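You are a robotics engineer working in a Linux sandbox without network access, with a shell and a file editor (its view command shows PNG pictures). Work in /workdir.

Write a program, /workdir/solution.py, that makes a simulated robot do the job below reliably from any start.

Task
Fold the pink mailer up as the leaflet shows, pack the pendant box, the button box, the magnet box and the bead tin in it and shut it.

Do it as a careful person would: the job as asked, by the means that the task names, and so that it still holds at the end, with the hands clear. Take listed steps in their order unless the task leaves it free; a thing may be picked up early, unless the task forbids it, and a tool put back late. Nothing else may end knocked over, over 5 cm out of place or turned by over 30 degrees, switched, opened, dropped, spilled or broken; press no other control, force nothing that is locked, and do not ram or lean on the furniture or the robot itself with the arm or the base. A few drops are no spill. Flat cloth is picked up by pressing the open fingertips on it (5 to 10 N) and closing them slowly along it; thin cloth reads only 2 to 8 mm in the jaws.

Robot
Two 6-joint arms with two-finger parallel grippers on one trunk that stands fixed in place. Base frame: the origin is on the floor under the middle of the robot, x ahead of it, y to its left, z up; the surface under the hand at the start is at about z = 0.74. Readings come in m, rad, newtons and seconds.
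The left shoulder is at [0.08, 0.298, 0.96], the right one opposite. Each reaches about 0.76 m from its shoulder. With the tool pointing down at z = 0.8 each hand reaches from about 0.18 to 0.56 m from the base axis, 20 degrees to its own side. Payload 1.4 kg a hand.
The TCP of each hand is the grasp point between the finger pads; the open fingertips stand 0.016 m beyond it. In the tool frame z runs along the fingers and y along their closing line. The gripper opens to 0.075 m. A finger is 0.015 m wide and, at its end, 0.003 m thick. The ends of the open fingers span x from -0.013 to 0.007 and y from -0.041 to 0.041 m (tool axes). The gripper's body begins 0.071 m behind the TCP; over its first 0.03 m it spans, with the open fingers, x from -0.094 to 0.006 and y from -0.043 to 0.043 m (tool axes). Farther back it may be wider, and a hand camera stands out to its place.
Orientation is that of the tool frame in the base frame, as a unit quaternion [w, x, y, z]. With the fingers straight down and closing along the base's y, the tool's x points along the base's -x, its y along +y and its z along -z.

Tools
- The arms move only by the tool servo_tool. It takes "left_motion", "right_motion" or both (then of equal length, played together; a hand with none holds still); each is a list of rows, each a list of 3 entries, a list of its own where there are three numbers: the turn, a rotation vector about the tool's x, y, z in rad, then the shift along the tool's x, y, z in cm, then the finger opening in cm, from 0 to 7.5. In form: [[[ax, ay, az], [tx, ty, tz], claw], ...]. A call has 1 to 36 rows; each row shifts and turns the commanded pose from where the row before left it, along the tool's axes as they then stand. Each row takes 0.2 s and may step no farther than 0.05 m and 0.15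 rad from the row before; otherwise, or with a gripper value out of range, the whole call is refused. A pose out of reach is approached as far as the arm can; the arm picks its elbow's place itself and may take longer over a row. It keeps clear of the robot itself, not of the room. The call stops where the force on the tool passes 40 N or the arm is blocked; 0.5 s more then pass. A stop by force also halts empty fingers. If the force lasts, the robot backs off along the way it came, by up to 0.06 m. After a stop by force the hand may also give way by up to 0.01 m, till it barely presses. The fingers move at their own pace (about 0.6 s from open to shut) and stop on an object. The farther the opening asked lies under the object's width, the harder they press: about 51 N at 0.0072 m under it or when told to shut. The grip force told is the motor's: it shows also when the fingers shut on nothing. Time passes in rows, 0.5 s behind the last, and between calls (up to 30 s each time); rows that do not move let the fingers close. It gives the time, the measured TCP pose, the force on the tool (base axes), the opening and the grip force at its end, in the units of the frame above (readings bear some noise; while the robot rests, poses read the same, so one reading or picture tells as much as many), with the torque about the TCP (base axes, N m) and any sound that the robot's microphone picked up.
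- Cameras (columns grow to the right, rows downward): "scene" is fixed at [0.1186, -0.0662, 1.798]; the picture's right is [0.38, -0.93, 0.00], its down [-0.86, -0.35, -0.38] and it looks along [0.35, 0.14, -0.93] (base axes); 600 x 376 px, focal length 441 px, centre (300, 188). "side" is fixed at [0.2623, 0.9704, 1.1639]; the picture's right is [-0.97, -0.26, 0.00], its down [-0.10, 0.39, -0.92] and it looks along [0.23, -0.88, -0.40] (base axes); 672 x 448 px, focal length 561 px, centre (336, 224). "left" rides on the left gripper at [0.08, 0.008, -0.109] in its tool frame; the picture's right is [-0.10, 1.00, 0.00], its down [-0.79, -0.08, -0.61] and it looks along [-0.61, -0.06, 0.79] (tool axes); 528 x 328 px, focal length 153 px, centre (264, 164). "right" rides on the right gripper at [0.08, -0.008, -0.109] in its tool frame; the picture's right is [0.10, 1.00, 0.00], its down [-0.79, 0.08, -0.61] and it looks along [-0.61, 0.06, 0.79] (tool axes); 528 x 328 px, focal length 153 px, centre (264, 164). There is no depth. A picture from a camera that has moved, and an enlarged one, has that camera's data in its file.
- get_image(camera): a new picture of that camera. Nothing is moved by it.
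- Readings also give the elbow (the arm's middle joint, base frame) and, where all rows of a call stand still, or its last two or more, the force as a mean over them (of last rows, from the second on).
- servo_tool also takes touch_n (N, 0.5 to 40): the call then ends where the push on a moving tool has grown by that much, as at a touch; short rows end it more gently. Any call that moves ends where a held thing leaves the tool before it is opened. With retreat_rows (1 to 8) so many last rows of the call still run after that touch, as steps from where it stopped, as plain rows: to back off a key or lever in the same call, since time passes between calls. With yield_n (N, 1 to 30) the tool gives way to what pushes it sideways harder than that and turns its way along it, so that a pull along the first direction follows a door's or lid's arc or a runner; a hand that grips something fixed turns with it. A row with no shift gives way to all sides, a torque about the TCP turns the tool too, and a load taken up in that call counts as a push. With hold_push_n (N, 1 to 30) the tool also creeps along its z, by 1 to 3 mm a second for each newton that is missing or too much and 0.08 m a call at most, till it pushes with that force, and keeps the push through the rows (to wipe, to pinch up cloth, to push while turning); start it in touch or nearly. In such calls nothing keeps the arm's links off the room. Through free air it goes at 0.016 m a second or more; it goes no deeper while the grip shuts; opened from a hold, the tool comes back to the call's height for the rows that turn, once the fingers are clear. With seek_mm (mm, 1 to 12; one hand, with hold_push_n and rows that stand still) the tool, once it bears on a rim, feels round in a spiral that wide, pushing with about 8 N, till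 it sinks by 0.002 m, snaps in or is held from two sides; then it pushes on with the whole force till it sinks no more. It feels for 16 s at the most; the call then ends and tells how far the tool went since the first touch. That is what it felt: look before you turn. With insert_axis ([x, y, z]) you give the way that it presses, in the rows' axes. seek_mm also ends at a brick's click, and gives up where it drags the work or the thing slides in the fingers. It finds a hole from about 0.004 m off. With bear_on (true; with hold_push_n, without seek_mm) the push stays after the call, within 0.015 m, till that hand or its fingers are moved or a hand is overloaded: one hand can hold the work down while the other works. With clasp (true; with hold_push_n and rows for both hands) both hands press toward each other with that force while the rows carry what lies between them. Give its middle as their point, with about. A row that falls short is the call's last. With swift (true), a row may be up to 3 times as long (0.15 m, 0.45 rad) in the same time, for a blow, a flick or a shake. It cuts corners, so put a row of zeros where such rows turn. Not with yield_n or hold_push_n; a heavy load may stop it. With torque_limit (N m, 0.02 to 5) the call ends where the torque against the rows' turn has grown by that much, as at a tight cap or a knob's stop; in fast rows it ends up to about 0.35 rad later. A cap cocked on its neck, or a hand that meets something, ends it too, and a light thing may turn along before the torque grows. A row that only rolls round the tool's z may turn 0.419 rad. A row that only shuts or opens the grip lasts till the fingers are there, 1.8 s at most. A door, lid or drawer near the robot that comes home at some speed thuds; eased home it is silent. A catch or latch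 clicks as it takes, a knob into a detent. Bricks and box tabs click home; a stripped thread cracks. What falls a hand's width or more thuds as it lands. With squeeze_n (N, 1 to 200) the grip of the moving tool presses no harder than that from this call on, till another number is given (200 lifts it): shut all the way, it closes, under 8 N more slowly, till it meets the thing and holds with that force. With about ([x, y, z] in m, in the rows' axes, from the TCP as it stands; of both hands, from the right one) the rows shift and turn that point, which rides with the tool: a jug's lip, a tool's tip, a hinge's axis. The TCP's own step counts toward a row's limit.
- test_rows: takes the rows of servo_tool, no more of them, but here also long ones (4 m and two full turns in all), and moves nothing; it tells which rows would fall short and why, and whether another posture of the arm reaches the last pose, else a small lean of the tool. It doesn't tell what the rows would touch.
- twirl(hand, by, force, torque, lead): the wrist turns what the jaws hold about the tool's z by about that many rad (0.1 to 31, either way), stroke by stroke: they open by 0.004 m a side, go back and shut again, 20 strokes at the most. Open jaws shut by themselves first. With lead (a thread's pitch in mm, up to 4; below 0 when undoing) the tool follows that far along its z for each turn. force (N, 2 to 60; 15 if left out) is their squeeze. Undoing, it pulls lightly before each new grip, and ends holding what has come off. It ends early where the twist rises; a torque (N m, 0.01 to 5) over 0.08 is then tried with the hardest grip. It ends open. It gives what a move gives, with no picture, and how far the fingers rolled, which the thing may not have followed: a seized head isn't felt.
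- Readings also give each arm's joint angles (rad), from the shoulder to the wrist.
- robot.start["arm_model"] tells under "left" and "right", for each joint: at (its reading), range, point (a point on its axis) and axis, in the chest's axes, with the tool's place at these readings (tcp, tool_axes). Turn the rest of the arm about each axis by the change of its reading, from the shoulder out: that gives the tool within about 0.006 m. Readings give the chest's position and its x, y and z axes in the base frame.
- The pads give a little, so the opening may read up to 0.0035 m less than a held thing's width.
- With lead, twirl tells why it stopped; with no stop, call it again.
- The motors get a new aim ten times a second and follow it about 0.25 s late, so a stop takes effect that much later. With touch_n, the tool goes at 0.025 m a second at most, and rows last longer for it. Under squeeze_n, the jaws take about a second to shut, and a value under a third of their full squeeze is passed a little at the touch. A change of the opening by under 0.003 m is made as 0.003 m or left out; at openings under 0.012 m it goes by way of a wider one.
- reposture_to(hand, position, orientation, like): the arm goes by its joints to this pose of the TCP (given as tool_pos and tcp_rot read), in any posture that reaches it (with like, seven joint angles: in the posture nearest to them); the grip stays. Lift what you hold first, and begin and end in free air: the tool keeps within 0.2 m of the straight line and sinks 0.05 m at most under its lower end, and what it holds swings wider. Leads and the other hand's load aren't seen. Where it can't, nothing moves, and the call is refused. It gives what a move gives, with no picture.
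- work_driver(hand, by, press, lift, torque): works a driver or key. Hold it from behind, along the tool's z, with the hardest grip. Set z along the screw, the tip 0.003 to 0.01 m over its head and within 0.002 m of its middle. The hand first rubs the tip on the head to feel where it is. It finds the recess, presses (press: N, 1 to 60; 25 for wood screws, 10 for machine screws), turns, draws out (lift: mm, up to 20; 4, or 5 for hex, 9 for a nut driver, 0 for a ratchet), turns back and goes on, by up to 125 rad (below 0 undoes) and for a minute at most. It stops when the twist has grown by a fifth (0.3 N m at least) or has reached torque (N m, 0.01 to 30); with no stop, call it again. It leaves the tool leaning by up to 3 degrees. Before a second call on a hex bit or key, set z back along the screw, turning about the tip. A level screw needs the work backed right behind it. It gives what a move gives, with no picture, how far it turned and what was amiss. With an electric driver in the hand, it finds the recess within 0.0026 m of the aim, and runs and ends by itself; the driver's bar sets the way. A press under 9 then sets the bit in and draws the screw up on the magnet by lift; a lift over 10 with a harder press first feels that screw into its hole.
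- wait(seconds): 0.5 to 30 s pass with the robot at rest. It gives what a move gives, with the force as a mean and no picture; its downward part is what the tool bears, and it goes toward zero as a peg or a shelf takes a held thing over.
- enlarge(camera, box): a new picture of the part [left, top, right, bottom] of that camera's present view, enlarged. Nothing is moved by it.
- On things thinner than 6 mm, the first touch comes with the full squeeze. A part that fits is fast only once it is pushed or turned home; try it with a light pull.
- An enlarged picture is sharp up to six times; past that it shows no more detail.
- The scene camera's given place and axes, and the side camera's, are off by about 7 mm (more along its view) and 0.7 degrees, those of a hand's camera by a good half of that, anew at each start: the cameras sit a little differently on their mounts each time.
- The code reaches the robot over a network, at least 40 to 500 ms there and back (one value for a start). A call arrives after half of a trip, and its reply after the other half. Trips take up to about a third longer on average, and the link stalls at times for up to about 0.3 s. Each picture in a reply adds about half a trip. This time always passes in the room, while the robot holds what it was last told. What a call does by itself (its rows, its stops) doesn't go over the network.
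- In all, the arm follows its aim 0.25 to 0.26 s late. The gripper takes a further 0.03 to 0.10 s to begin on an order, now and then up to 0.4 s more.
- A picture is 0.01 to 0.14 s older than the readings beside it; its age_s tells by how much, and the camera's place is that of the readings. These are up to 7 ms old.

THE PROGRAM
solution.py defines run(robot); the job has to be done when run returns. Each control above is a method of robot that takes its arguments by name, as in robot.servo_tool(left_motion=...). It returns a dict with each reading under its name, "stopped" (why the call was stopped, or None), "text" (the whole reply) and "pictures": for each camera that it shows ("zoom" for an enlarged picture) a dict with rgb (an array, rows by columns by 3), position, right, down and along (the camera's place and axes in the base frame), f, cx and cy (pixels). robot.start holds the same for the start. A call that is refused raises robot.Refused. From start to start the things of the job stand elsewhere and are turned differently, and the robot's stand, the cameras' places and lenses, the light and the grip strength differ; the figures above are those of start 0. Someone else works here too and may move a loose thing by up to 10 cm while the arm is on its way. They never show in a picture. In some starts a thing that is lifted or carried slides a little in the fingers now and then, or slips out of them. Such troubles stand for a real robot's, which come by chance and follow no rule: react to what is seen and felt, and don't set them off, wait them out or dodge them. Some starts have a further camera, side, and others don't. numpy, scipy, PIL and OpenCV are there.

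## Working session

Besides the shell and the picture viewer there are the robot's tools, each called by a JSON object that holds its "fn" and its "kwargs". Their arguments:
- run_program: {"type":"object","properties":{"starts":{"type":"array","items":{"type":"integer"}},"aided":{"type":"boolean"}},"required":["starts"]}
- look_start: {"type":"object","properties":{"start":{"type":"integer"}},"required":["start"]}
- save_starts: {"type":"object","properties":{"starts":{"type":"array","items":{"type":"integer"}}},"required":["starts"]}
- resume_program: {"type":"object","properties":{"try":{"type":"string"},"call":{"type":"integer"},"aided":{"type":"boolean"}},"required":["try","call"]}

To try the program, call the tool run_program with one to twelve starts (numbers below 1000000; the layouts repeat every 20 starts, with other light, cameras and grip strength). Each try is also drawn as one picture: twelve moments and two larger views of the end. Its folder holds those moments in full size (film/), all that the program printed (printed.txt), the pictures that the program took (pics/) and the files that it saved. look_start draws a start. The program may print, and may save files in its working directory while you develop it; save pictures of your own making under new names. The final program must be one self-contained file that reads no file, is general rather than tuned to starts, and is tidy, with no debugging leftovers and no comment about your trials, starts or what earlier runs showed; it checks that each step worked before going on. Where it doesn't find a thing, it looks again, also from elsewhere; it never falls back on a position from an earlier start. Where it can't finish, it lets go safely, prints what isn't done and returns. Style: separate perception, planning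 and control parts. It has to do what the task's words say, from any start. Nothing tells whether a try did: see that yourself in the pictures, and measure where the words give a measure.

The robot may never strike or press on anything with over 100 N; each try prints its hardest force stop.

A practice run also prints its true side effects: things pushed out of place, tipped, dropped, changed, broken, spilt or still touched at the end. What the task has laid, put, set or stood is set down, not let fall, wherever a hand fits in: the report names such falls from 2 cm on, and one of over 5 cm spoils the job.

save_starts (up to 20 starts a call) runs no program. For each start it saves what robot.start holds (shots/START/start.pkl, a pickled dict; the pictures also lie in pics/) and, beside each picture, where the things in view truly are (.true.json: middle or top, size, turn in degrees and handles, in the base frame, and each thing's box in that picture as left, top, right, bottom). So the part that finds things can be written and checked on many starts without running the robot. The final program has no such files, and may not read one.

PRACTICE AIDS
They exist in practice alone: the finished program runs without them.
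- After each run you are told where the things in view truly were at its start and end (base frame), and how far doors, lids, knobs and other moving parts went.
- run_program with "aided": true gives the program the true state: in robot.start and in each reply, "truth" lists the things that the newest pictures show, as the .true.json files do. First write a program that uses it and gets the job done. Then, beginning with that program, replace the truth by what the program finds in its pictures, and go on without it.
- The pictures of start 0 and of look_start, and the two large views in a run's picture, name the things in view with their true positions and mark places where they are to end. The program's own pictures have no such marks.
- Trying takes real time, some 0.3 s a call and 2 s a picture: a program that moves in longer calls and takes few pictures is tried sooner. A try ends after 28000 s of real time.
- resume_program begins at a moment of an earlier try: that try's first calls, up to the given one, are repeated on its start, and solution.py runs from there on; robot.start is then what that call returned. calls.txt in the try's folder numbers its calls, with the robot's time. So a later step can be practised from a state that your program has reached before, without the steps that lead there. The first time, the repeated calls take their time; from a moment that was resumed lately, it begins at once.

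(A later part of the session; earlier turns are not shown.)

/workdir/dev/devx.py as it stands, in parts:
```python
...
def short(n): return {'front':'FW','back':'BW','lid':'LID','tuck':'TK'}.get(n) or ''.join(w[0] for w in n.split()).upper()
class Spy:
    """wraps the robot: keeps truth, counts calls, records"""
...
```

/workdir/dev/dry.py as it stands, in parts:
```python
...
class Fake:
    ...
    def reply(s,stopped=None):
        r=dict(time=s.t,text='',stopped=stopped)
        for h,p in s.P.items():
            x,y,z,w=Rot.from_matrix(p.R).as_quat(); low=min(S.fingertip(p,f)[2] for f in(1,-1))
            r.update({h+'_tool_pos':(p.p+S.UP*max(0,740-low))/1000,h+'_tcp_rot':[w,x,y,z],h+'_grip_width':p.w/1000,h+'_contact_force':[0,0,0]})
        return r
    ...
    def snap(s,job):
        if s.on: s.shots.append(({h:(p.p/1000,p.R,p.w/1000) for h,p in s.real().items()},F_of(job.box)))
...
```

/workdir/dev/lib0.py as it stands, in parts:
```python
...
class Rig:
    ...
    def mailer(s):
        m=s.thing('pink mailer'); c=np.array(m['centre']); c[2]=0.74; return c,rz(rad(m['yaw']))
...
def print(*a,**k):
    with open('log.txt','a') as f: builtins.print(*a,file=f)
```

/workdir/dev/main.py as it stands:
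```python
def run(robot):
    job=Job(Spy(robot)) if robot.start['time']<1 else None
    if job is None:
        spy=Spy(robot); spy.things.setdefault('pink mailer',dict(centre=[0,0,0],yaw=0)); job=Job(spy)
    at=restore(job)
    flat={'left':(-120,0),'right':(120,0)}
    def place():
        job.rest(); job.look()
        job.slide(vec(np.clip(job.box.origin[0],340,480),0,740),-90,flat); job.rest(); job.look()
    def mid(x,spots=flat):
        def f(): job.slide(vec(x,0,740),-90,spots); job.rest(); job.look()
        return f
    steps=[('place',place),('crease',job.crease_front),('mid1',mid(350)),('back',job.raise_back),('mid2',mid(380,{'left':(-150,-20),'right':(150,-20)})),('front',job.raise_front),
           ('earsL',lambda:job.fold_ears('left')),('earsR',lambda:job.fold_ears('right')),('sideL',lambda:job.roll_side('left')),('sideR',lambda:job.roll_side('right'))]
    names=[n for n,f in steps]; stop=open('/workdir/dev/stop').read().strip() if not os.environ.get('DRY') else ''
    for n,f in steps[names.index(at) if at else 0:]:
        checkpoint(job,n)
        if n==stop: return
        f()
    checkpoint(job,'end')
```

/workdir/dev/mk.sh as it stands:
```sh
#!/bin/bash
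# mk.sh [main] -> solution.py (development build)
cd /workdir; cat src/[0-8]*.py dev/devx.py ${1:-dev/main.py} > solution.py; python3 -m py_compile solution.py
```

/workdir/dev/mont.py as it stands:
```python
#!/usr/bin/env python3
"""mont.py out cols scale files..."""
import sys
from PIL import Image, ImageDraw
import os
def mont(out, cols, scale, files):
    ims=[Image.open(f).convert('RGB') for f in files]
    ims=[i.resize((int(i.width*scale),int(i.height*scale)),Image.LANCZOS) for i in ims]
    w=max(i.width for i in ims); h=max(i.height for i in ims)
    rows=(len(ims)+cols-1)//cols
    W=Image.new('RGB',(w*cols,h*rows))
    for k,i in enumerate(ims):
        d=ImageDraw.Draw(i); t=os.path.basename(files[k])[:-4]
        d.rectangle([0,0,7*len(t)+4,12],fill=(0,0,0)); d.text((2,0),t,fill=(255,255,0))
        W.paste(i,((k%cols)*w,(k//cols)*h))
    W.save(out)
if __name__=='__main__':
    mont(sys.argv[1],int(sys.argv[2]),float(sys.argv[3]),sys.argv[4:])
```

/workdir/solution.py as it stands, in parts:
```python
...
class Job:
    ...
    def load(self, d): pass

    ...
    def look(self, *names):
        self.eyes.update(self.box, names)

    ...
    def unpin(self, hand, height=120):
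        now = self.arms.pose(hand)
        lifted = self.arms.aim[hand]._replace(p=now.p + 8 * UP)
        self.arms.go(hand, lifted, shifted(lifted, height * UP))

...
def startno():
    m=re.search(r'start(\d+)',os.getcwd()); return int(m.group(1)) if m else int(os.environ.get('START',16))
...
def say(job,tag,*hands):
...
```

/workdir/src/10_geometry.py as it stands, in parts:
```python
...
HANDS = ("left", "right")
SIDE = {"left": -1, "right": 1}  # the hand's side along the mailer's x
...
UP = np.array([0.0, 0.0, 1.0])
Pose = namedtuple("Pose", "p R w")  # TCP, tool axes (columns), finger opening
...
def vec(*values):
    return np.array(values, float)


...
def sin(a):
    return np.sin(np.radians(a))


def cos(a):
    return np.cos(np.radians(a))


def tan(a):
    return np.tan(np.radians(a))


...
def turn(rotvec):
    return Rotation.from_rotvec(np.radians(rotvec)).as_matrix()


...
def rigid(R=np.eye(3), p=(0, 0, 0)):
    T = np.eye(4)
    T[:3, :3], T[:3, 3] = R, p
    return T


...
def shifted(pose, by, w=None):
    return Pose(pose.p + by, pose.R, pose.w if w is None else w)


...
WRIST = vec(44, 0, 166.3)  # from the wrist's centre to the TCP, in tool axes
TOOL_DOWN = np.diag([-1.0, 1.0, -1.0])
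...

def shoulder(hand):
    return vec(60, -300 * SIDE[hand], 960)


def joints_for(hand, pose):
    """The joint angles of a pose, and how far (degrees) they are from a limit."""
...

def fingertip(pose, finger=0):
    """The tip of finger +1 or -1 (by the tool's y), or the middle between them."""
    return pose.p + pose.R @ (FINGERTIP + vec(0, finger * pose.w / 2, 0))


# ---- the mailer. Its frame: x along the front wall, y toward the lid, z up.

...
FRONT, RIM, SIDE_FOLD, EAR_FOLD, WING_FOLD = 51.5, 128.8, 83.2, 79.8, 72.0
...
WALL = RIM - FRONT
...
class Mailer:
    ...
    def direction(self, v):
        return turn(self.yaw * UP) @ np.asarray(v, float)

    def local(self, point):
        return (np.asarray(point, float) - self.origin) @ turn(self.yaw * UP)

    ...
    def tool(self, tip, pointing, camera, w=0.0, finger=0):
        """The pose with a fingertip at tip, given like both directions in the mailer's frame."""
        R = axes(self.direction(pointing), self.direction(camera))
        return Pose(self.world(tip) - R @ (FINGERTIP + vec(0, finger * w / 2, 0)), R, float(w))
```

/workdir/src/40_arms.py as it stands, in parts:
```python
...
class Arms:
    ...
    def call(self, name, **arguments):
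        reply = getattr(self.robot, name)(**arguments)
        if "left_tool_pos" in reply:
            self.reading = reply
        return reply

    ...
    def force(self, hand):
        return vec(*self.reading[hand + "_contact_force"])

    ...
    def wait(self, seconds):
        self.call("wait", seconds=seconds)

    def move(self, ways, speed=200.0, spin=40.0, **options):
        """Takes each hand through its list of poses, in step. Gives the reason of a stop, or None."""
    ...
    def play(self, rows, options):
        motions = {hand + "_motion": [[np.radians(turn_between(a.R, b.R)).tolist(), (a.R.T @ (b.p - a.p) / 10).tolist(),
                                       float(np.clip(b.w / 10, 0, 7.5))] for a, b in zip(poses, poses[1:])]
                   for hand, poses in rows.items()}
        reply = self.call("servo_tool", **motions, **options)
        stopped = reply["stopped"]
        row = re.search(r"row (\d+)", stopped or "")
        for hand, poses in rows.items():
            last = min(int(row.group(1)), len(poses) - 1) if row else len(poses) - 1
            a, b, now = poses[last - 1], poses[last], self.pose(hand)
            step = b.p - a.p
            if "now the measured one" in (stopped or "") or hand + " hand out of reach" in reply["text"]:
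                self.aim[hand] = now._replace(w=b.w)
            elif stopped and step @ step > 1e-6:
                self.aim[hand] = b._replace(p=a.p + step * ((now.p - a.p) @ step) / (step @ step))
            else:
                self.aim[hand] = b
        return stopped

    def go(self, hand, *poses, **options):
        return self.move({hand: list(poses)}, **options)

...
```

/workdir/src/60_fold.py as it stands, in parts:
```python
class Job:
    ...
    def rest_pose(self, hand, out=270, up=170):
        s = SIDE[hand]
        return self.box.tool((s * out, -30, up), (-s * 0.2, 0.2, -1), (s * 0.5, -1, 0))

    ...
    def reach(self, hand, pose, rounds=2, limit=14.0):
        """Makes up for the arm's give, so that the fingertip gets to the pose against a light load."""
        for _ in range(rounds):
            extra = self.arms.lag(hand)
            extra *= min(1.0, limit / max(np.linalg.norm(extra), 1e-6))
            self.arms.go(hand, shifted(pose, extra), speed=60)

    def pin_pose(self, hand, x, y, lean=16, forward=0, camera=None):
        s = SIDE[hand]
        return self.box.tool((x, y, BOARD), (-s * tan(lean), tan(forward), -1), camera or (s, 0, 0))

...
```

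```bash
cd /workdir; cut -c1-150 runs/023_start36/log.txt | awk '/try/{n++} n<=3' | sed 's/ -94.0 t0//'; sed -n 28,45p runs/023_start16/log.txt | cut -c1-150| sed 's/ -94.0 t0//'; python3 dev/mont.py pics/m.png 4 0.6 runs/023_start16/pics/0*_zoom.png runs/023_start36/pics/0*_zoom.png
```

```text
try 18 14
7 t10 touch tip [ -25.6 -137.8    2.3] err [-1.4  0.2  0. ] F [0.9 0.5 1. ] | [0. 0.] 
9 t12 meet tip [ -25.5 -134.7    1.6] err [-1.5 -7.9 -0.5] F [-0.2 -4.9  6.3] | [0. 0.] 
10 t13 edge tip [ -26.1 -133.8    0.9] err [ -2.3 -17.1  -0.9] F [ 2.  -8.8 13.1] | [0. 0.] 
11 t14 lift 2 tip [ -26.2 -131.5    2.4] err [ -2.4 -15.2  -5.2] F [ 1.7 -4.   0. ] | [0. 0.] 
12 t15 lift 4 tip [ -26.2 -131.3    4.2] err [ -2.5 -15.   -5.9] F [ 2.1 -2.6 -2.7] | [0. 0.] FW=1.2
14 t16 lift 7 tip [ -25.3 -120.7    9.7] err [-1.4 -5.5 -3.2] F [ 0.4 -0.6 -1.5] | [0. 0.] FW=1.1
  [15] ["left hand out of reach, approached as far as the arm can: row 4 (row 4: the arm would meet the robot's body; short by 0.01 m and 0.0 rad)"]
15 t17 off tip [ -23.9 -165.5   19.1] err [0. 0. 0.] F [ 0.3  0.9 -0.5] | [0. 0.] FW=1.1
try 14 28
19 t21 touch tip [ -24.  -137.7    1.7] err [-0.1  0.2  0. ] F [1.9 0.9 2.5] | [0. 0.] FW=1.1
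21 t24 meet tip [ -25.3 -135.9    0.9] err [-1.4 -9.  -0.7] F [-0.  -4.   6.3] | [0. 0.] FW=1.1
22 t25 edge tip [ -27.2 -133.3   -0.1] err [ -3.8 -29.7  -1.6] F [ 2.8 -9.4 12.4] | [0. 0.] FW=1.1
23 t26 lift 2 tip [ -29.7 -127.     1.9] err [ -6.2 -23.8  -6.1] F [ 0.5 -5.7  0.1] | [-2.  2.] FW=1.4
24 t26 lift 4 tip [ -30.1 -126.8    3.5] err [ -6.4 -23.4  -6.9] F [-0.4 -5.5 -2.1] | [-2.  3.] FW=2.6
26 t28 lift 7 tip [ -30.8 -126.5    7.2] err [ -7.1 -22.9  -6.9] F [-1.  -5.2 -1.1] | [-2.  3.] -95.0 t0 FW=5.2
27 t28 lift 12 tip [ -30.8 -125.7   12.4] err [ -7.1 -22.   -7.6] F [-0.9 -5.5 -1.3] | [-3.  3.] -95.0 t0 FW=9.1
28 t29 lift 20 tip [ -31.  -124.    22.2] err [ -7.2 -21.1  -7.3] F [-1.2 -5.3 -1.8] | [-3.  3.] -95.0 t1 BW=1.1 FW=14.2
29 t30 lift 32 tip [ -33.5 -121.8   34.5] err [ -9.4 -21.8  -8.8] F [ 0.1 -3.  -9.4] | [-4.  3.] -95.0 t3 BW=3.3 FW=17.7 ROW=0.5
30 t31 lift 48 tip [ -45.6 -123.5   48.7] err [-19.4 -30.8 -11.6] F [ -3.2  -8.2 -14.4] | [-10.   1.] -97.0 t0 FW=3.7
31 t32 off tip [ -26.2 -151.5   65.4] err [-2.1 -1.3 -1.2] F [ 2.   1.3 -0.6] | [-10.   1.] -97.0 t0 FW=3.7
try 22 20
35 t36 touch tip [ -25.  -138.     2.9] err [-1.  -0.1  0. ] F [ 1.4 -0.4  2.3] | [1. 1.] -97.0 t0 FW=3.7
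37 t39 meet tip [ -26.1 -136.6    2. ] err [-2.1 -9.5 -0.9] F [ 1.3 -6.9 10.9] | [1. 1.] -97.0 t0 FW=3.7
38 t40 edge tip [ -27.9 -135.     0.5] err [ -3.8 -23.5  -1.9] F [  3.3 -12.6  24.7] | [1. 1.] -97.0 t0 FW=3.7
39 t41 lift 2 tip [ -28.  -127.7    2.5] err [ -4.1 -17.   -5.7] F [ 3.3 -5.7  6.3] | [1. 2.] -97.0 t0 FW=3.3
40 t42 lift 4 tip [ -27.7 -127.5    3.3] err [ -3.9 -16.7  -7.4] F [ 1.  -4.8  0. ] | [1. 2.] -97.0 t0 FW=3.7
42 t42 lift 7 tip [ -27.7 -127.5    7.3] err [ -4.  -16.6  -7.2] F [ 0.9 -3.8 -1.2] | [1. 2.] -97.0 t0 FW=6.4
43 t43 lift 12 tip [ -27.8 -126.2   13.1] err [ -3.9 -15.6  -7.5] F [-0.1 -5.6 -1.6] | [1. 2.] -97.0 t0 FW=10.7
44 t44 lift 20 tip [ -27.8 -124.4   22.3] err [ -3.9 -15.2  -8. ] F [-0.1 -3.  -2.6] | [-0.  2.] -97.0 t0 FW=17.4
45 t45 lift 32 tip [ -27.9 -119.3   36. ] err [ -3.9 -14.4  -8.1] F [-0.6 -3.1 -3.1] | [-0.  2.] -97.0 t1 BW=0.9 FW=26.5
46 t46 lift 48 tip [ -39.6 -117.5   50.6] err [-13.4 -21.4 -10.4] F [-1.1 -4.8 -9.8] | [-4.  1.] -98.0 t0 FW=7.3 ROW=0.4
47 t47 off tip [ -24.2 -154.1   67.4] err [-0.2 -0.4 -1.2] F [ 1.5  1.5 -0.7] | [-4.  1.] -98.0 t0 FW=7.3 ROW=0.4
43 t53 lift 20 tip [ -28.1 -114.    24.4] err [-4.  -5.3 -5. ] F [ 1.6 -0.3 -4.6] | [-3.  2.] -95.0 t0 
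44 t54 off tip [ -24.  -163.7   36.8] err [-0.1  3.9 -1.6] F [ 1.   0.1 -0.1] | [-3.  2.] -95.0 t0 
try 18 28
48 t59 touch tip [ -25.1 -133.5    3.5] err [-1.2  4.5  0. ] F [ 1.5  0.7 -0.2] | [0. 0.] -95.0 t0 
50 t62 meet tip [ -26.  -131.3    2.2] err [-2.3 -4.4 -1.2] F [-1.4 -3.5  0. ] | [0. 0.] -95.0 t0 
51 t64 edge tip [ -27.9 -128.9    0.4] err [ -4.4 -25.2  -2.5] F [  2.5 -10.9  12.5] | [0. 0.] -95.0 t0 
52 t65 lift 2 tip [ -31.3 -125.2    2.6] err [ -7.5 -21.7  -7.2] F [ 1.3 -4.3 -0.2] | [-2.  4.] -96.0 t0 FW=0.4
53 t66 lift 4 tip [ -31.8 -124.6    4.9] err [ -7.8 -20.9  -7.3] F [-0.1 -6.1 -1.3] | [-3.  5.] -96.0 t0 FW=2.1
55 t67 lift 7 tip [ -32.1 -124.1    8.7] err [ -8.2 -20.2  -7.2] F [-0.2 -5.6 -2.1] | [-3.  5.] -96.0 t0 FW=4.8
56 t68 lift 12 tip [ -32.2 -123.8   14.1] err [ -8.2 -19.8  -7.8] F [-0.5 -4.3 -2.2] | [-3.  5.] -96.0 t0 FW=8.9
57 t69 lift 20 tip [ -32.2 -110.7   25. ] err [-7.5 -8.6 -5.1] F [-0.8  0.6 -7.2] | [-4.  4.] -96.0 t0 
58 t71 off tip [ -24.7 -159.1   38.6] err [-0.7  2.  -0.3] F [ 1.7  1.5 -1. ] | [-5.  3.] -96.0 t0 
```

View /workdir/pics/m.png

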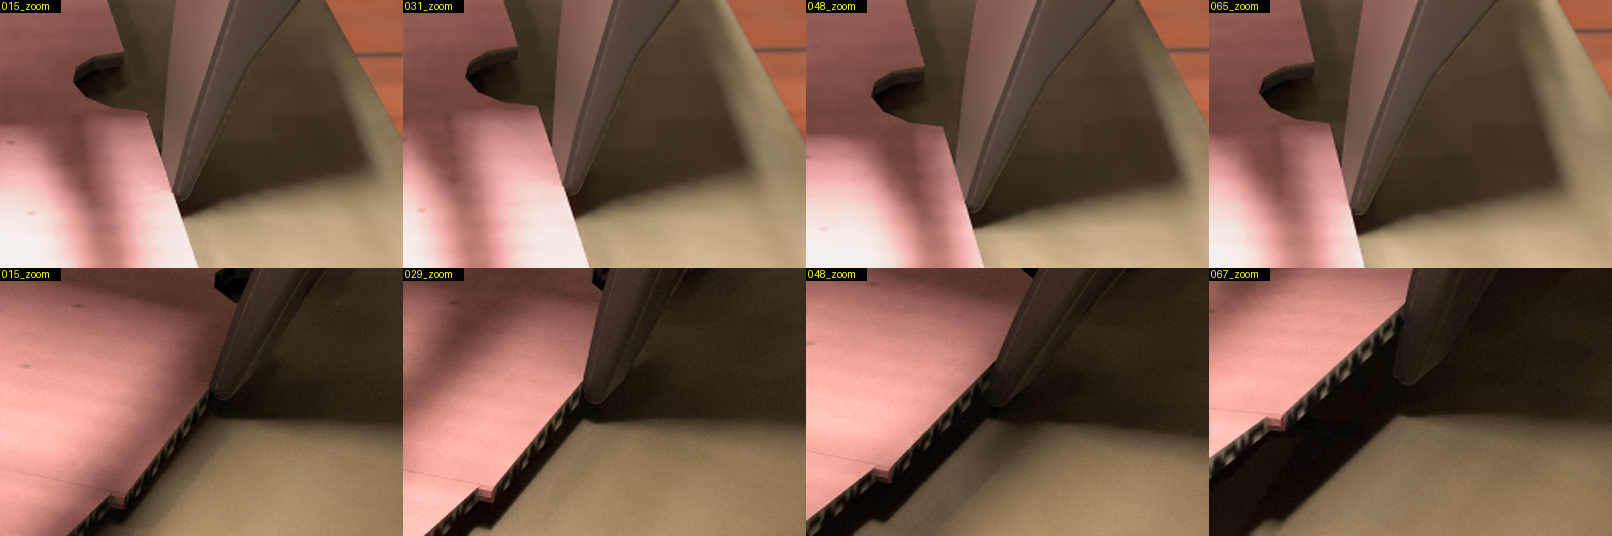

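```bash
cd /workdir; python3 - <<'E'
s=open('src/40_arms.py').read()
s=s.replace('''        stopped = reply["stopped"]
        row = re.search(r"row (\\d+)", stopped or "")
''','''        short = re.search(r"hand out of reach.*", reply["text"])
        stopped = reply["stopped"] or (short and short.group(0))
        row = re.search(r"row (\\d+)", stopped or "")
''')
open('src/40_arms.py','w').write(s)
E
cat > dev/x1.py <<'E'
def run(robot):
    job=Job(Spy(robot)); a=job.arms; b=job.box; rec=[]; pics=[]
    def note(tag,h,pic=False):
        r=a.reading; d=dict(tag=tag,h=h,aim=tuple(a.aim[h]),pose=tuple(a.pose(h)),F=a.force(h),M=vec(*r[h+'_moment']),q=vec(*r[h+'_joint angles']),m=a.robot.things['pink mailer'])
        if pic: d['pic']=a.call('get_image',camera=h)['pictures'][h]
        rec.append(d)
    a.move({h:[job.rest_pose(h,380)] for h in HANDS}); snap(job,(0,80,0),600,'scene')
    rng=np.random.default_rng(0)
    for h in HANDS:
        s=SIDE[h]
        for x,y,z,lean,fw,cam in [(120,0,60,16,0,(s,0,0)),(120,0,60,16,0,(0,-1,0)),(200,-20,50,12,10,(0,-1,0)),(100,40,50,45,10,(0,-1,0)),(60,-20,70,0,26,(0,-1,0)),(20,-60,60,0,20,(s,0,0)),(20,150,80,30,20,(0,-1,0)),(60,0,120,10,0,(-s*.3,-1,0)),(120,0,60,16,0,(s,0,0))]:
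            a.go(h,b.tool((s*x,y,z),(-s*tan(lean),tan(fw),-1),cam)); note('free',h,True)
        for pose in (job.pin_pose(h,s*20,0),job.pin_pose(h,s*60,0,5,14,(0,-1,0))):
            a.go(h,shifted(pose,30*UP),shifted(pose,4*UP)); note('free',h,True)
            for d in ((0,0,-6),(0,0,-12),(0,14,-12),(0,-14,-12),(10,0,-12),(-10,0,-12)):
                a.go(h,shifted(pose,b.direction(d)),speed=60); a.wait(.5); note('press',h,d in((0,0,-12),(0,14,-12)))
            for t in ((5,0,0),(0,5,0),(0,0,8)):
                a.go(h,shifted(pose,-12*UP)._replace(R=pose.R@turn(t))); a.wait(.5); note('press',h)
            a.go(h,shifted(pose,30*UP))
        a.go(h,job.rest_pose(h,380))
    pickle.dump(rec,open('rec.pkl','wb'))
E
bash dev/mk.sh dev/x1.py
```

```text
(no output)
```

{"fn": "run_program", "kwargs": {"starts": [16,36], "aided": true}}

```text
start 16: the program ran to its end; ended at 174 s after 132 calls; force stops 0; side effects: none; picture: runs/025_start16/film.png
truly, at the start (base frame, m): pink mailer middle [0.384, 0.004, 0.741], turned -94.0 degrees; pendant box middle [0.564, 0.199, 0.748], turned 64.0 degrees; pink mailer inside top [0.388, 0.003, 0.743], turned -94.0 degrees; button box middle [0.535, 0.317, 0.748], turned 130.0 degrees; magnet box middle [0.49, -0.245, 0.748], turned 169.0 degrees; bead tin middle [0.35, -0.351, 0.748], turned 58.0 degrees; pink mailer left inner wall middle [0.396, 0.208, 0.741], turned to 0.0 degrees (shut 90.0, open 0.0); pink mailer left wall top middle [0.394, 0.167, 0.741], turned to 0.0 degrees (shut 90.0, open 0.0); pink mailer right inner wall middle [0.371, -0.201, 0.741], turned to 0.0 degrees (shut 90.0, open 0.0); pink mailer left front ear middle [0.302, 0.112, 0.741], turned to -0.0 degrees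 (shut 90.0, open 0.0); pink mailer left outer wall middle [0.391, 0.125, 0.741], turned to -0.0 degrees (shut 90.0, open 0.0); pink mailer right wall top middle [0.374, -0.16, 0.741], turned to 0.0 degrees (shut 90.0, open 0.0)
truly, at the end (base frame, m): pink mailer middle [0.384, 0.004, 0.741], turned -94.0 degrees; pendant box middle [0.564, 0.199, 0.748], turned 64.0 degrees; pink mailer inside top [0.388, 0.003, 0.743], turned -94.0 degrees; button box middle [0.535, 0.317, 0.748], turned 130.0 degrees; magnet box middle [0.49, -0.245, 0.748], turned 169.0 degrees; bead tin middle [0.35, -0.351, 0.748], turned 58.0 degrees; pink mailer left inner wall middle [0.397, 0.208, 0.742], turned to -0.0 degrees (shut 90.0, open 0.0); pink mailer right inner wall middle [0.372, -0.201, 0.742], turned to -0.0 degrees (shut 90.0, open 0.0); pink mailer left wall top middle [0.394, 0.167, 0.742], turned to -0.0 degrees (shut 90.0, open 0.0); pink mailer right wall top middle [0.374, -0.16, 0.742], turned to -0.0 degrees (shut 90.0, open 0.0); pink mailer left outer wall middle [0.392, 0.125, 0.742], turned to 0.0 degrees (shut 90.0, open 0.0); pink mailer right outer wall middle [0.377, -0.118, 0.742], turned to 0.0 degrees (shut 90.0, open 0.0); pink mailer left front ear middle [0.302, 0.112, 0.742], turned to 0.0 degrees (shut 90.0, open 0.0); pink mailer right front ear middle [0.29, -0.094, 0.742], turned to 0.0 degrees (shut 90.0, open 0.0); pink mailer left back ear middle [0.479, 0.101, 0.742], turned to 0.0 degrees (shut 90.0, open 0.0); pink mailer right back ear middle [0.466, -0.104, 0.742], turned to 0.0 degrees (shut 90.0, open 0.0)
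truly, parts that move: pink mailer left inner wall turns from 90 (shut) to 0 (open) degrees: 0 at the start, 0 to 0 on the way, -0 at the end; pink mailer left wall top turns from 90 (shut) to 0 (open) degrees: 0 at the start, 0 to 0 on the way, -0 at the end; pink mailer right inner wall turns from 90 (shut) to 0 (open) degrees: 0 at the start, 0 to 0 on the way, -0 at the end; pink mailer left front ear turns from 90 (shut) to 0 (open) degrees: -0 at the start, -0 to -0 on the way, 0 at the end; pink mailer left outer wall turns from 90 (shut) to 0 (open) degrees: -0 at the start, -0 to -0 on the way, 0 at the end; pink mailer right wall top turns from 90 (shut) to 0 (open) degrees: 0 at the start, 0 to 0 on the way, -0 at the end; pink mailer right outer wall turns from 90 (shut) to 0 (open) degrees: -0 at the start, -0 to -0 on the way, 0 at the end; pink mailer right front ear turns from 90 (shut) to 0 (open) degrees: -0 at the start, -0 to -0 on the way, 0 at the end

start 36: the program ran to its end; ended at 142 s after 132 calls; force stops 0; side effects: none; picture: runs/025_start36/film.png
truly, at the start (base frame, m): pink mailer middle [0.384, 0.004, 0.741], turned -94.0 degrees; pendant box middle [0.564, 0.199, 0.748], turned 64.0 degrees; pink mailer inside top [0.388, 0.003, 0.743], turned -94.0 degrees; button box middle [0.535, 0.317, 0.748], turned 130.0 degrees; magnet box middle [0.49, -0.245, 0.748], turned 169.0 degrees; bead tin middle [0.35, -0.351, 0.748], turned 58.0 degrees; pink mailer left front ear middle [0.302, 0.112, 0.741], turned to -0.0 degrees (shut 90.0, open 0.0); pink mailer right front ear middle [0.289, -0.094, 0.741], turned to -0.0 degrees (shut 90.0, open 0.0); pink mailer right outer wall middle [0.376, -0.118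, 0.741], turned to -0.0 degrees (shut 90.0, open 0.0); pink mailer right wall top middle [0.374, -0.16, 0.741], turned to 0.0 degrees (shut 90.0, open 0.0); pink mailer left outer wall middle [0.391, 0.125, 0.741], turned to -0.0 degrees (shut 90.0, open 0.0); pink mailer front wall middle [0.294, 0.009, 0.741], turned to -0.0 degrees (shut 90.0, open 0.0); pink mailer right inner wall middle [0.371, -0.201, 0.741], turned to 0.0 degrees (shut 90.0, open 0.0); pink mailer left wall top middle [0.394, 0.167, 0.741], turned to 0.0 degrees (shut 90.0, open 0.0); pink mailer left inner wall middle [0.396, 0.208, 0.741], turned to 0.0 degrees (shut 90.0, open 0.0); pink mailer right back ear middle [0.466, -0.104, 0.741], turned to 0.0 degrees (shut 90.0, open 0.0)
truly, at the end (base frame, m): pink mailer middle [0.384, 0.004, 0.741], turned -94.0 degrees; pendant box middle [0.564, 0.199, 0.748], turned 64.0 degrees; pink mailer inside top [0.388, 0.003, 0.743], turned -94.0 degrees; button box middle [0.535, 0.317, 0.748], turned 130.0 degrees; magnet box middle [0.49, -0.245, 0.748], turned 169.0 degrees; bead tin middle [0.35, -0.351, 0.748], turned 58.0 degrees; pink mailer left inner wall middle [0.397, 0.208, 0.742], turned to -0.0 degrees (shut 90.0, open 0.0); pink mailer right inner wall middle [0.372, -0.201, 0.742], turned to -0.0 degrees (shut 90.0, open 0.0); pink mailer left wall top middle [0.394, 0.167, 0.742], turned to -0.0 degrees (shut 90.0, open 0.0); pink mailer right wall top middle [0.374, -0.16, 0.742], turned to -0.0 degrees (shut 90.0, open 0.0); pink mailer left outer wall middle [0.392, 0.125, 0.742], turned to 0.0 degrees (shut 90.0, open 0.0); pink mailer right outer wall middle [0.377, -0.118, 0.742], turned to 0.0 degrees (shut 90.0, open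 0.0); pink mailer left front ear middle [0.302, 0.112, 0.742], turned to 0.0 degrees (shut 90.0, open 0.0); pink mailer right front ear middle [0.289, -0.094, 0.742], turned to 0.0 degrees (shut 90.0, open 0.0); pink mailer left back ear middle [0.479, 0.101, 0.742], turned to 0.0 degrees (shut 90.0, open 0.0); pink mailer right back ear middle [0.466, -0.104, 0.742], turned to 0.0 degrees (shut 90.0, open 0.0)
truly, parts that move: pink mailer left front ear turns from 90 (shut) to 0 (open) degrees: -0 at the start, -0 to -0 on the way, 0 at the end; pink mailer right front ear turns from 90 (shut) to 0 (open) degrees: -0 at the start, -0 to -0 on the way, 0 at the end; pink mailer right outer wall turns from 90 (shut) to 0 (open) degrees: -0 at the start, -0 to -0 on the way, 0 at the end; pink mailer right wall top turns from 90 (shut) to 0 (open) degrees: 0 at the start, 0 to 0 on the way, -0 at the end; pink mailer left outer wall turns from 90 (shut) to 0 (open) degrees: -0 at the start, -0 to -0 on the way, 0 at the end; pink mailer front wall turns from 90 (shut) to 0 (open) degrees: -0 at the start, -0 to -0 on the way, 0 at the end; pink mailer right inner wall turns from 90 (shut) to 0 (open) degrees: 0 at the start, 0 to 0 on the way, -0 at the end; pink mailer left wall top turns from 90 (shut) to 0 (open) degrees: 0 at the start, 0 to 0 on the way, -0 at the end
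```

```bash
cd /workdir; python3 - <<'E'
s=open('src/10_geometry.py').read()
s=s.replace('''def fingertip(pose''','''def links(hand, q):
    """The frames of the six links, each with its origin on its joint's axis, and the tool's."""
    steps = ((shoulder(hand), q[0] * UP), ((20, 0, 0), (0, q[1], 0)), ((0, 0, 264), (0, q[2], 0)),
             ((-60, 0, 245), (0, q[3] - 180, 0)), ((0, 0, -74), (q[4], 0, 0)), ((0, 0, 0), q[5] * UP))
    frames, T = [], np.eye(4)
    for offset, rotation in steps:
        T = T @ rigid(turn(rotation), offset)
        frames.append(T)
    return frames + [T @ rigid(TOOL_DOWN, TOOL_DOWN @ WRIST)]


def jacobian(hand, q, point):
    """How a point of the tool shifts (mm) and the tool turns (rad) per rad of each joint."""
    spins = [T[:3, axis] for T, axis in zip(links(hand, q), (2, 1, 1, 1, 0, 2))]
    return np.array([np.r_[np.cross(spin, point - T[:3, 3]), spin] for T, spin in zip(links(hand, q), spins)]).T


def fingertip(pose''')
open('src/10_geometry.py','w').write(s)
E
bash dev/mk.sh dev/x1.py; cat > /tmp/k.py <<'E'
import sys; sys.path.insert(0,'/workdir')
from solution import *
np.set_printoptions(precision=2,suppress=True,linewidth=200)
for run in('025_start16','025_start36'):
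  rec=pickle.load(open(f'/workdir/runs/{run}/rec.pkl','rb'))
  for h in HANDS:
    A=[];B=[];fr=[];dq=[]
    for d in rec:
        if d['h']!=h: continue
        aim=Pose(*d['aim']); p=Pose(*d['pose']); qc,_=joints_for(h,aim); q,_=joints_for(h,p)
        J=jacobian(h,q,p.p); tau=-(J[:3].T@d['F']/1000+J[3:].T@d['M'])
        A.append(np.radians(qc-q)); B.append(tau); fr.append(d['tag']=='free'); dq.append(np.degrees(d['q'][[0,1,3,4,5,6]]))
        T=links(h,q)[-1]; assert np.abs(T[:3,3]-p.p).max()<.01
    A=np.array(A);B=np.array(B);fr=np.array(fr)
    k=[np.polyfit(A[:,j],B[:,j],1) for j in range(6)]
    print(run,h,'K',np.array(k)[:,0],'off',np.array(k)[:,1],'res',np.array([np.std(B[:,j]-np.polyval(k[j],A[:,j])) for j in range(6)]))
    print('    free dq mean',np.degrees(A[fr]).mean(0),'sd',np.degrees(A[fr]).std(0))
print(rec[0]['q'],joints_for('left',Pose(*rec[0]['pose']))[0])
E
python3 /tmp/k.py
```

```text
025_start16 left K [195.12 341.42 244.74  13.69  15.86   9.74] off [ 0.02 -0.57  0.86  0.01  0.01 -0.01] res [0.43 1.37 1.16 0.38 0.12 0.06]
    free dq mean [-0.08  0.15 -0.04 -0.06  0.07  0.03] sd [0.1  0.25 0.27 0.15 0.21 0.22]
025_start16 right K [112.17 346.48 187.81  10.25  14.66   9.06] off [ 0.16 -0.44  0.93 -0.17 -0.1   0.03] res [0.47 1.1  1.56 0.33 0.11 0.05]
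    free dq mean [-0.08  0.13 -0.   -0.03  0.08 -0.08] sd [0.13 0.26 0.24 0.26 0.19 0.23]
025_start36 left K [167.5  367.63 284.98  12.51  15.59   8.89] off [-0.19 -0.77  1.26  0.02  0.03 -0.03] res [0.27 0.82 1.08 0.32 0.09 0.05]
    free dq mean [ 0.04  0.15 -0.16  0.   -0.14 -0.01] sd [0.06 0.15 0.15 0.24 0.14 0.2 ]
025_start36 right K [234.32 346.62 200.01  16.21  17.34  10.58] off [ 0.11  0.05  1.25  0.03 -0.03  0.03] res [0.38 1.19 1.21 0.27 0.14 0.05]
    free dq mean [-0.04  0.07 -0.06  0.    0.07 -0.08] sd [0.03 0.26 0.31 0.21 0.1  0.21]
[ 0.47  0.51  0.    1.83  0.69  1.32 -1.15] [-27.06  29.19 105.18  39.24 -14.55 -65.72]
```

```bash
cd /workdir
python3 - <<'E'
s=open('src/10_geometry.py').read()
s=s.replace('''def shoulder(hand):''','''STIFFNESS = vec(180, 350, 240, 14, 16, 9.5) * 1000  # of the joints, N mm per rad


def shoulder(hand):''').replace("118)\n\n\nSTIFF","118)\nSTIFF")
s=s.replace('''# ---- the mailer.''','''def loaded(hand, pose, force, finger=0):
    """What to tell the soft arm, so that it stands at the pose while its fingertip exerts the force."""
    q = joints_for(hand, pose)[0]
    give = jacobian(hand, q, fingertip(pose, finger))[:3].T @ force / STIFFNESS
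    free, told = links(hand, q)[-1], links(hand, q + np.degrees(give))[-1]
    return Pose(pose.p + told[:3, 3] - free[:3, 3], told[:3, :3], pose.w)


# ---- the mailer.''')
open('src/10_geometry.py','w').write(s)
E
cat > dev/x2.py <<'E'
def run(robot):
    job=Job(Spy(robot)); a=job.arms; b=job.box; hand='left'; cam=vec(-1,0,0); inward=vec(0,1,0); fold=vec(-28,-FRONT,0); R=WALL; w=60
    finger=-np.sign(np.cross(-UP,cam)@inward)
    a.move({h:[job.rest_pose(h)] for h in HANDS})
    trials=[(12,14),(8,14),(16,14),(12,22),(12,10),(12,14)]; k=startno()//20; trials=trials[k:]+trials[:k]
    for N,tilt in trials:
        job.look()
        def pose(out,up,fin=0,fup=0): return loaded(hand,b.tool(fold-out*inward+up*UP,tan(tilt)*inward-UP,cam,w,finger),b.direction(fin*inward+fup*UP),finger)
        pin=job.pin_pose('right',0,24,22)
        a.move({hand:[pose(R+12,40),pose(R+12,10)],'right':[shifted(pin,40*UP),shifted(pin,10*UP)]})
        a.move({hand:[pose(R+10,0,0,-8)],'right':[loaded('right',pin,-12*UP)]},speed=50)
        table=b.local(fingertip(a.pose(hand),finger))[2]; pin=shifted(pin,fingertip(a.pose('right'))-fingertip(pin))
        say(job,'N %d tilt %d down'%(N,tilt),(hand,finger),'right')
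        a.move({hand:[pose(R+10,table,2,-3),pose(R-2,table,3,-3),pose(R-2,table,6,-4)],'right':[loaded('right',pin,-28*UP+b.direction(-inward*N*.4))]},speed=50)
        edge=-(b.local(fingertip(a.pose(hand),finger))-fold)@inward
        say(job,' edge',(hand,finger),'right')
        a.go(hand,pose(edge,table,N*.8,-5),pose(edge,table,N,-2),speed=80)
        say(job,' push',(hand,finger))
        def at(t):
            T=3.3*min(1,t/15); return pose(edge-R*(1-cos(t)),table+R*sin(t),N*cos(t)+T*sin(t),T*cos(t)-N*sin(t))
        a.go(hand,at(2),at(5),at(9),at(13),at(17),speed=60); say(job,' lift',(hand,finger))
        a.wait(3); say(job,' held',(hand,finger))
        a.go(hand,at(10),at(4),pose(edge,table+6),pose(R+12,30)); job.unpin('right',30)
E
bash dev/mk.sh dev/x2.py
```

```text
(no output)
```

{"fn": "run_program", "kwargs": {"starts": [16,28,57], "aided": true}}

```text
start 16: the program ran to its end; ended at 97 s after 55 calls; force stops 1, the hardest at 40 N; side effects: order box front is still touched; picture: runs/026_start16/film.png
truly, at the start (base frame, m): pink mailer middle [0.384, 0.004, 0.741], turned -94.0 degrees; pendant box middle [0.564, 0.199, 0.748], turned 64.0 degrees; pink mailer inside top [0.388, 0.003, 0.743], turned -94.0 degrees; button box middle [0.535, 0.317, 0.748], turned 130.0 degrees; magnet box middle [0.49, -0.245, 0.748], turned 169.0 degrees; bead tin middle [0.35, -0.351, 0.748], turned 58.0 degrees; pink mailer left inner wall middle [0.396, 0.208, 0.741], turned to 0.0 degrees (shut 90.0, open 0.0); pink mailer left wall top middle [0.394, 0.167, 0.741], turned to 0.0 degrees (shut 90.0, open 0.0); pink mailer right inner wall middle [0.371, -0.201, 0.741], turned to 0.0 degrees (shut 90.0, open 0.0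); pink mailer left front ear middle [0.302, 0.112, 0.741], turned to -0.0 degrees (shut 90.0, open 0.0); pink mailer left outer wall middle [0.391, 0.125, 0.741], turned to -0.0 degrees (shut 90.0, open 0.0); pink mailer right wall top middle [0.374, -0.16, 0.741], turned to 0.0 degrees (shut 90.0, open 0.0)
truly, at the end (base frame, m): pink mailer middle [0.411, -0.004, 0.744], turned -96.0 degrees; pendant box middle [0.564, 0.199, 0.748], turned 64.0 degrees; pink mailer inside top [0.415, -0.004, 0.746], turned -96.0 degrees; button box middle [0.535, 0.317, 0.748], turned 130.0 degrees; magnet box middle [0.49, -0.245, 0.748], turned 169.0 degrees; bead tin middle [0.35, -0.351, 0.748], turned 58.0 degrees; pink mailer front wall middle [0.326, 0.005, 0.764], turned to 25.5 degrees (shut 90.0, open 0.0); pink mailer left front ear middle [0.338, 0.108, 0.763], turned to -0.0 degrees (shut 90.0, open 0.0); pink mailer right front ear middle [0.317, -0.097, 0.763], turned to 0.0 degrees (shut 90.0, open 0.0); pink mailer right outer wall middle [0.398, -0.125, 0.744], turned to -0.2 degrees (shut 90.0, open 0.0); pink mailer back wall middle [0.501, -0.013, 0.742], turned to 1.7 degrees (shut 90.0, open 0.0); pink mailer left outer wall middle [0.424, 0.118, 0.744], turned to -0.3 degrees (shut 90.0, open 0.0); pink mailer right back ear middle [0.488, -0.115, 0.742], turned to 0.0 degrees (shut 90.0, open 0.0); pink mailer right wall top middle [0.394, -0.167, 0.744], turned to -0.0 degrees (shut 90.0, open 0.0); pink mailer left wall top middle [0.428, 0.159, 0.744], turned to -0.1 degrees (shut 90.0, open 0.0); pink mailer left back ear middle [0.51, 0.089, 0.742], turned to 0.2 degrees (shut 90.0, open 0.0)
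truly, parts that move: pink mailer left inner wall turns from 90 (shut) to 0 (open) degrees: 0 at the start, 0 to 0 on the way, 0 at the end; pink mailer left wall top turns from 90 (shut) to 0 (open) degrees: 0 at the start, -0.1 to 0 on the way, -0.1 at the end; pink mailer right inner wall turns from 90 (shut) to 0 (open) degrees: 0 at the start, 0 to 0 on the way, 0 at the end; pink mailer left front ear turns from 90 (shut) to 0 (open) degrees: -0 at the start, -0 to -0 on the way, -0 at the end; pink mailer left outer wall turns from 90 (shut) to 0 (open) degrees: -0 at the start, -0.3 to 0.2 on the way, -0.3 at the end; pink mailer right wall top turns from 90 (shut) to 0 (open) degrees: 0 at the start, 0 to 0 on the way, -0 at the end; pink mailer right outer wall turns from 90 (shut) to 0 (open) degrees: -0 at the start, -0.2 to 0.5 on the way, -0.2 at the end; pink mailer right front ear turns from 90 (shut) to 0 (open) degrees: -0 at the start, -0 to -0 on the way, 0 at the end

start 28: the program ran to its end; ended at 78 s after 55 calls; force stops 0; side effects: order box front is still touched; picture: runs/026_start28/film.png
truly, at the start (base frame, m): pink mailer middle [0.408, 0.005, 0.741], turned -100.0 degrees; pendant box middle [0.561, 0.236, 0.748], turned 86.0 degrees; pink mailer inside top [0.412, 0.004, 0.743], turned -100.0 degrees; button box middle [0.403, 0.33, 0.748], turned 65.0 degrees; magnet box middle [0.493, -0.251, 0.748], turned 35.0 degrees; bead tin middle [0.327, -0.318, 0.748], turned 131.0 degrees; pink mailer left front ear middle [0.338, 0.122, 0.741], turned to -0.0 degrees (shut 90.0, open 0.0); pink mailer right wall top middle [0.38, -0.156, 0.741], turned to 0.0 degrees (shut 90.0, open 0.0); pink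 mailer right inner wall middle [0.373, -0.197, 0.741], turned to 0.0 degrees (shut 90.0, open 0.0); pink mailer right outer wall middle [0.387, -0.115, 0.741], turned to -0.0 degrees (shut 90.0, open 0.0); pink mailer front wall middle [0.319, 0.021, 0.741], turned to -0.0 degrees (shut 90.0, open 0.0); pink mailer right front ear middle [0.303, -0.081, 0.741], turned to -0.0 degrees (shut 90.0, open 0.0); pink mailer left outer wall middle [0.429, 0.125, 0.741], turned to -0.0 degrees (shut 90.0, open 0.0); pink mailer right back ear middle [0.477, -0.111, 0.741], turned to 0.0 degrees (shut 90.0, open 0.0); pink mailer left wall top middle [0.436, 0.167, 0.741], turned to 0.0 degrees (shut 90.0, open 0.0); pink mailer left inner wall middle [0.443, 0.207, 0.741], turned to 0.0 degrees (shut 90.0, open 0.0)
truly, at the end (base frame, m): pink mailer middle [0.458, -0.019, 0.742], turned -97.0 degrees; pendant box middle [0.561, 0.236, 0.748], turned 86.0 degrees; pink mailer inside top [0.462, -0.02, 0.743], turned -97.0 degrees; button box middle [0.403, 0.33, 0.748], turned 65.0 degrees; magnet box middle [0.511, -0.254, 0.748], turned 37.0 degrees; bead tin middle [0.327, -0.318, 0.748], turned 131.0 degrees; pink mailer front wall middle [0.369, -0.008, 0.742], turned to -0.0 degrees (shut 90.0, open 0.0); pink mailer left front ear middle [0.383, 0.094, 0.742], turned to 0.0 degrees (shut 90.0, open 0.0); pink mailer back wall middle [0.547, -0.031, 0.742], turned to 0.0 degrees (shut 90.0, open 0.0); pink mailer right outer wall middle [0.442, -0.14, 0.742], turned to 0.0 degrees (shut 90.0, open 0.0); pink mailer right back ear middle [0.532, -0.132, 0.742], turned to 0.1 degrees (shut 90.0, open 0.0); pink mailer right front ear middle [0.357, -0.11, 0.742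], turned to 0.1 degrees (shut 90.0, open 0.0); pink mailer left outer wall middle [0.474, 0.102, 0.742], turned to 0.0 degrees (shut 90.0, open 0.0); pink mailer left back ear middle [0.559, 0.071, 0.742], turned to 0.1 degrees (shut 90.0, open 0.0); pink mailer right wall top middle [0.437, -0.182, 0.742], turned to -0.0 degrees (shut 90.0, open 0.0); pink mailer lid middle [0.635, -0.042, 0.742], turned to -0.1 degrees (shut 90.0, open 0.0)
truly, parts that move: pink mailer left front ear turns from 90 (shut) to 0 (open) degrees: -0 at the start, -0 to -0 on the way, 0 at the end; pink mailer right wall top turns from 90 (shut) to 0 (open) degrees: 0 at the start, 0 to 0 on the way, -0 at the end; pink mailer right inner wall turns from 90 (shut) to 0 (open) degrees: 0 at the start, 0 to 0 on the way, 0 at the end; pink mailer right outer wall turns from 90 (shut) to 0 (open) degrees: -0 at the start, -0 to 0.1 on the way, 0 at the end; pink mailer front wall turns from 90 (shut) to 0 (open) degrees: -0 at the start, -0 to 11.9 on the way, -0 at the end; pink mailer right front ear turns from 90 (shut) to 0 (open) degrees: -0 at the start, -0 to 0.1 on the way, 0.1 at the end; pink mailer left outer wall turns from 90 (shut) to 0 (open) degrees: -0 at the start, -0 to 0.2 on the way, 0 at the end; pink mailer right back ear turns from 90 (shut) to 0 (open) degrees: 0 at the start, 0 to 0.1 on the way, 0.1 at the end

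start 57: the program ran to its end; ended at 91 s after 55 calls; force stops 0; side effects: none; picture: runs/026_start57/film.png
truly, at the start (base frame, m): pink mailer middle [0.389, -0.004, 0.741], turned -101.0 degrees; pendant box middle [0.34, 0.407, 0.748], turned 157.0 degrees; pink mailer inside top [0.393, -0.004, 0.743], turned -101.0 degrees; button box middle [0.312, 0.204, 0.748], turned -66.0 degrees; magnet box middle [0.411, -0.385, 0.748], turned -68.0 degrees; bead tin middle [0.518, -0.25, 0.748], turned 23.0 degrees; pink mailer right wall top middle [0.359, -0.165, 0.741], turned to 0.0 degrees (shut 90.0, open 0.0); pink mailer right inner wall middle [0.351, -0.205, 0.741], turned to 0.0 degrees (shut 90.0, open 0.0); pink mailer right outer wall middle [0.367, -0.124, 0.741], turned to -0.0 degrees (shut 90.0, open 0.0); pink mailer right front ear middle [0.283, -0.088, 0.741], turned to -0.0 degrees (shut 90.0, open 0.0); pink mailer right back ear middle [0.457, -0.121, 0.741], turned to 0.0 degrees (shut 90.0, open 0.0); pink mailer left front ear middle [0.322, 0.114, 0.741], turned to -0.0 degrees (shut 90.0, open 0.0); pink mailer front wall middle [0.301, 0.013, 0.741], turned to -0.0 degrees (shut 90.0, open 0.0); pink mailer left outer wall middle [0.412, 0.116, 0.741], turned to -0.0 degrees (shut 90.0, open 0.0); pink mailer left wall top middle [0.42, 0.157, 0.741], turned to 0.0 degrees (shut 90.0, open 0.0); pink mailer right lid wing middle [0.545, -0.135, 0.741], turned to 0.0 degrees (shut 90.0, open 0.0)
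truly, at the end (base frame, m): pink mailer middle [0.402, -0.008, 0.741], turned -101.0 degrees; pendant box middle [0.34, 0.407, 0.748], turned 157.0 degrees; pink mailer inside top [0.406, -0.009, 0.743], turned -101.0 degrees; button box middle [0.312, 0.204, 0.748], turned -66.0 degrees; magnet box middle [0.411, -0.385, 0.748], turned -68.0 degrees; bead tin middle [0.518, -0.25, 0.748], turned 23.0 degrees; pink mailer front wall middle [0.314, 0.009, 0.742], turned to 0.0 degrees (shut 90.0, open 0.0); pink mailer back wall middle [0.49, -0.025, 0.742], turned to 0.0 degrees (shut 90.0, open 0.0); pink mailer right front ear middle [0.295, -0.092, 0.742], turned to 0.0 degrees (shut 90.0, open 0.0); pink mailer right outer wall middle [0.378, -0.128, 0.742], turned to 0.0 degrees (shut 90.0, open 0.0); pink mailer left front ear middle [0.334, 0.109, 0.742], turned to 0.0 degrees (shut 90.0, open 0.0); pink mailer right back ear middle [0.469, -0.126, 0.742], turned to 0.0 degrees (shut 90.0, open 0.0); pink mailer left outer wall middle [0.425, 0.112, 0.742], turned to 0.0 degrees (shut 90.0, open 0.0); pink mailer left back ear middle [0.508, 0.076, 0.742], turned to 0.0 degrees (shut 90.0, open 0.0); pink mailer right wall top middle [0.371, -0.169, 0.742], turned to 0.0 degrees (shut 90.0, open 0.0); pink mailer lid middle [0.577, -0.042, 0.742], turned to 0.0 degrees (shut 90.0, open 0.0)
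truly, parts that move: pink mailer right wall top turns from 90 (shut) to 0 (open) degrees: 0 at the start, 0 to 0 on the way, 0 at the end; pink mailer right inner wall turns from 90 (shut) to 0 (open) degrees: 0 at the start, 0 to 0 on the way, 0 at the end; pink mailer right outer wall turns from 90 (shut) to 0 (open) degrees: -0 at the start, -0 to 0.2 on the way, 0 at the end; pink mailer right front ear turns from 90 (shut) to 0 (open) degrees: -0 at the start, -0 to -0 on the way, 0 at the end; pink mailer right back ear turns from 90 (shut) to 0 (open) degrees: 0 at the start, 0 to 0 on the way, 0 at the end; pink mailer left front ear turns from 90 (shut) to 0 (open) degrees: -0 at the start, -0 to -0 on the way, 0 at the end; pink mailer front wall turns from 90 (shut) to 0 (open) degrees: -0 at the start, -0 to 0.1 on the way, 0 at the end; pink mailer left outer wall turns from 90 (shut) to 0 (open) degrees: -0 at the start, -0 to 0.1 on the way, 0 at the end
```

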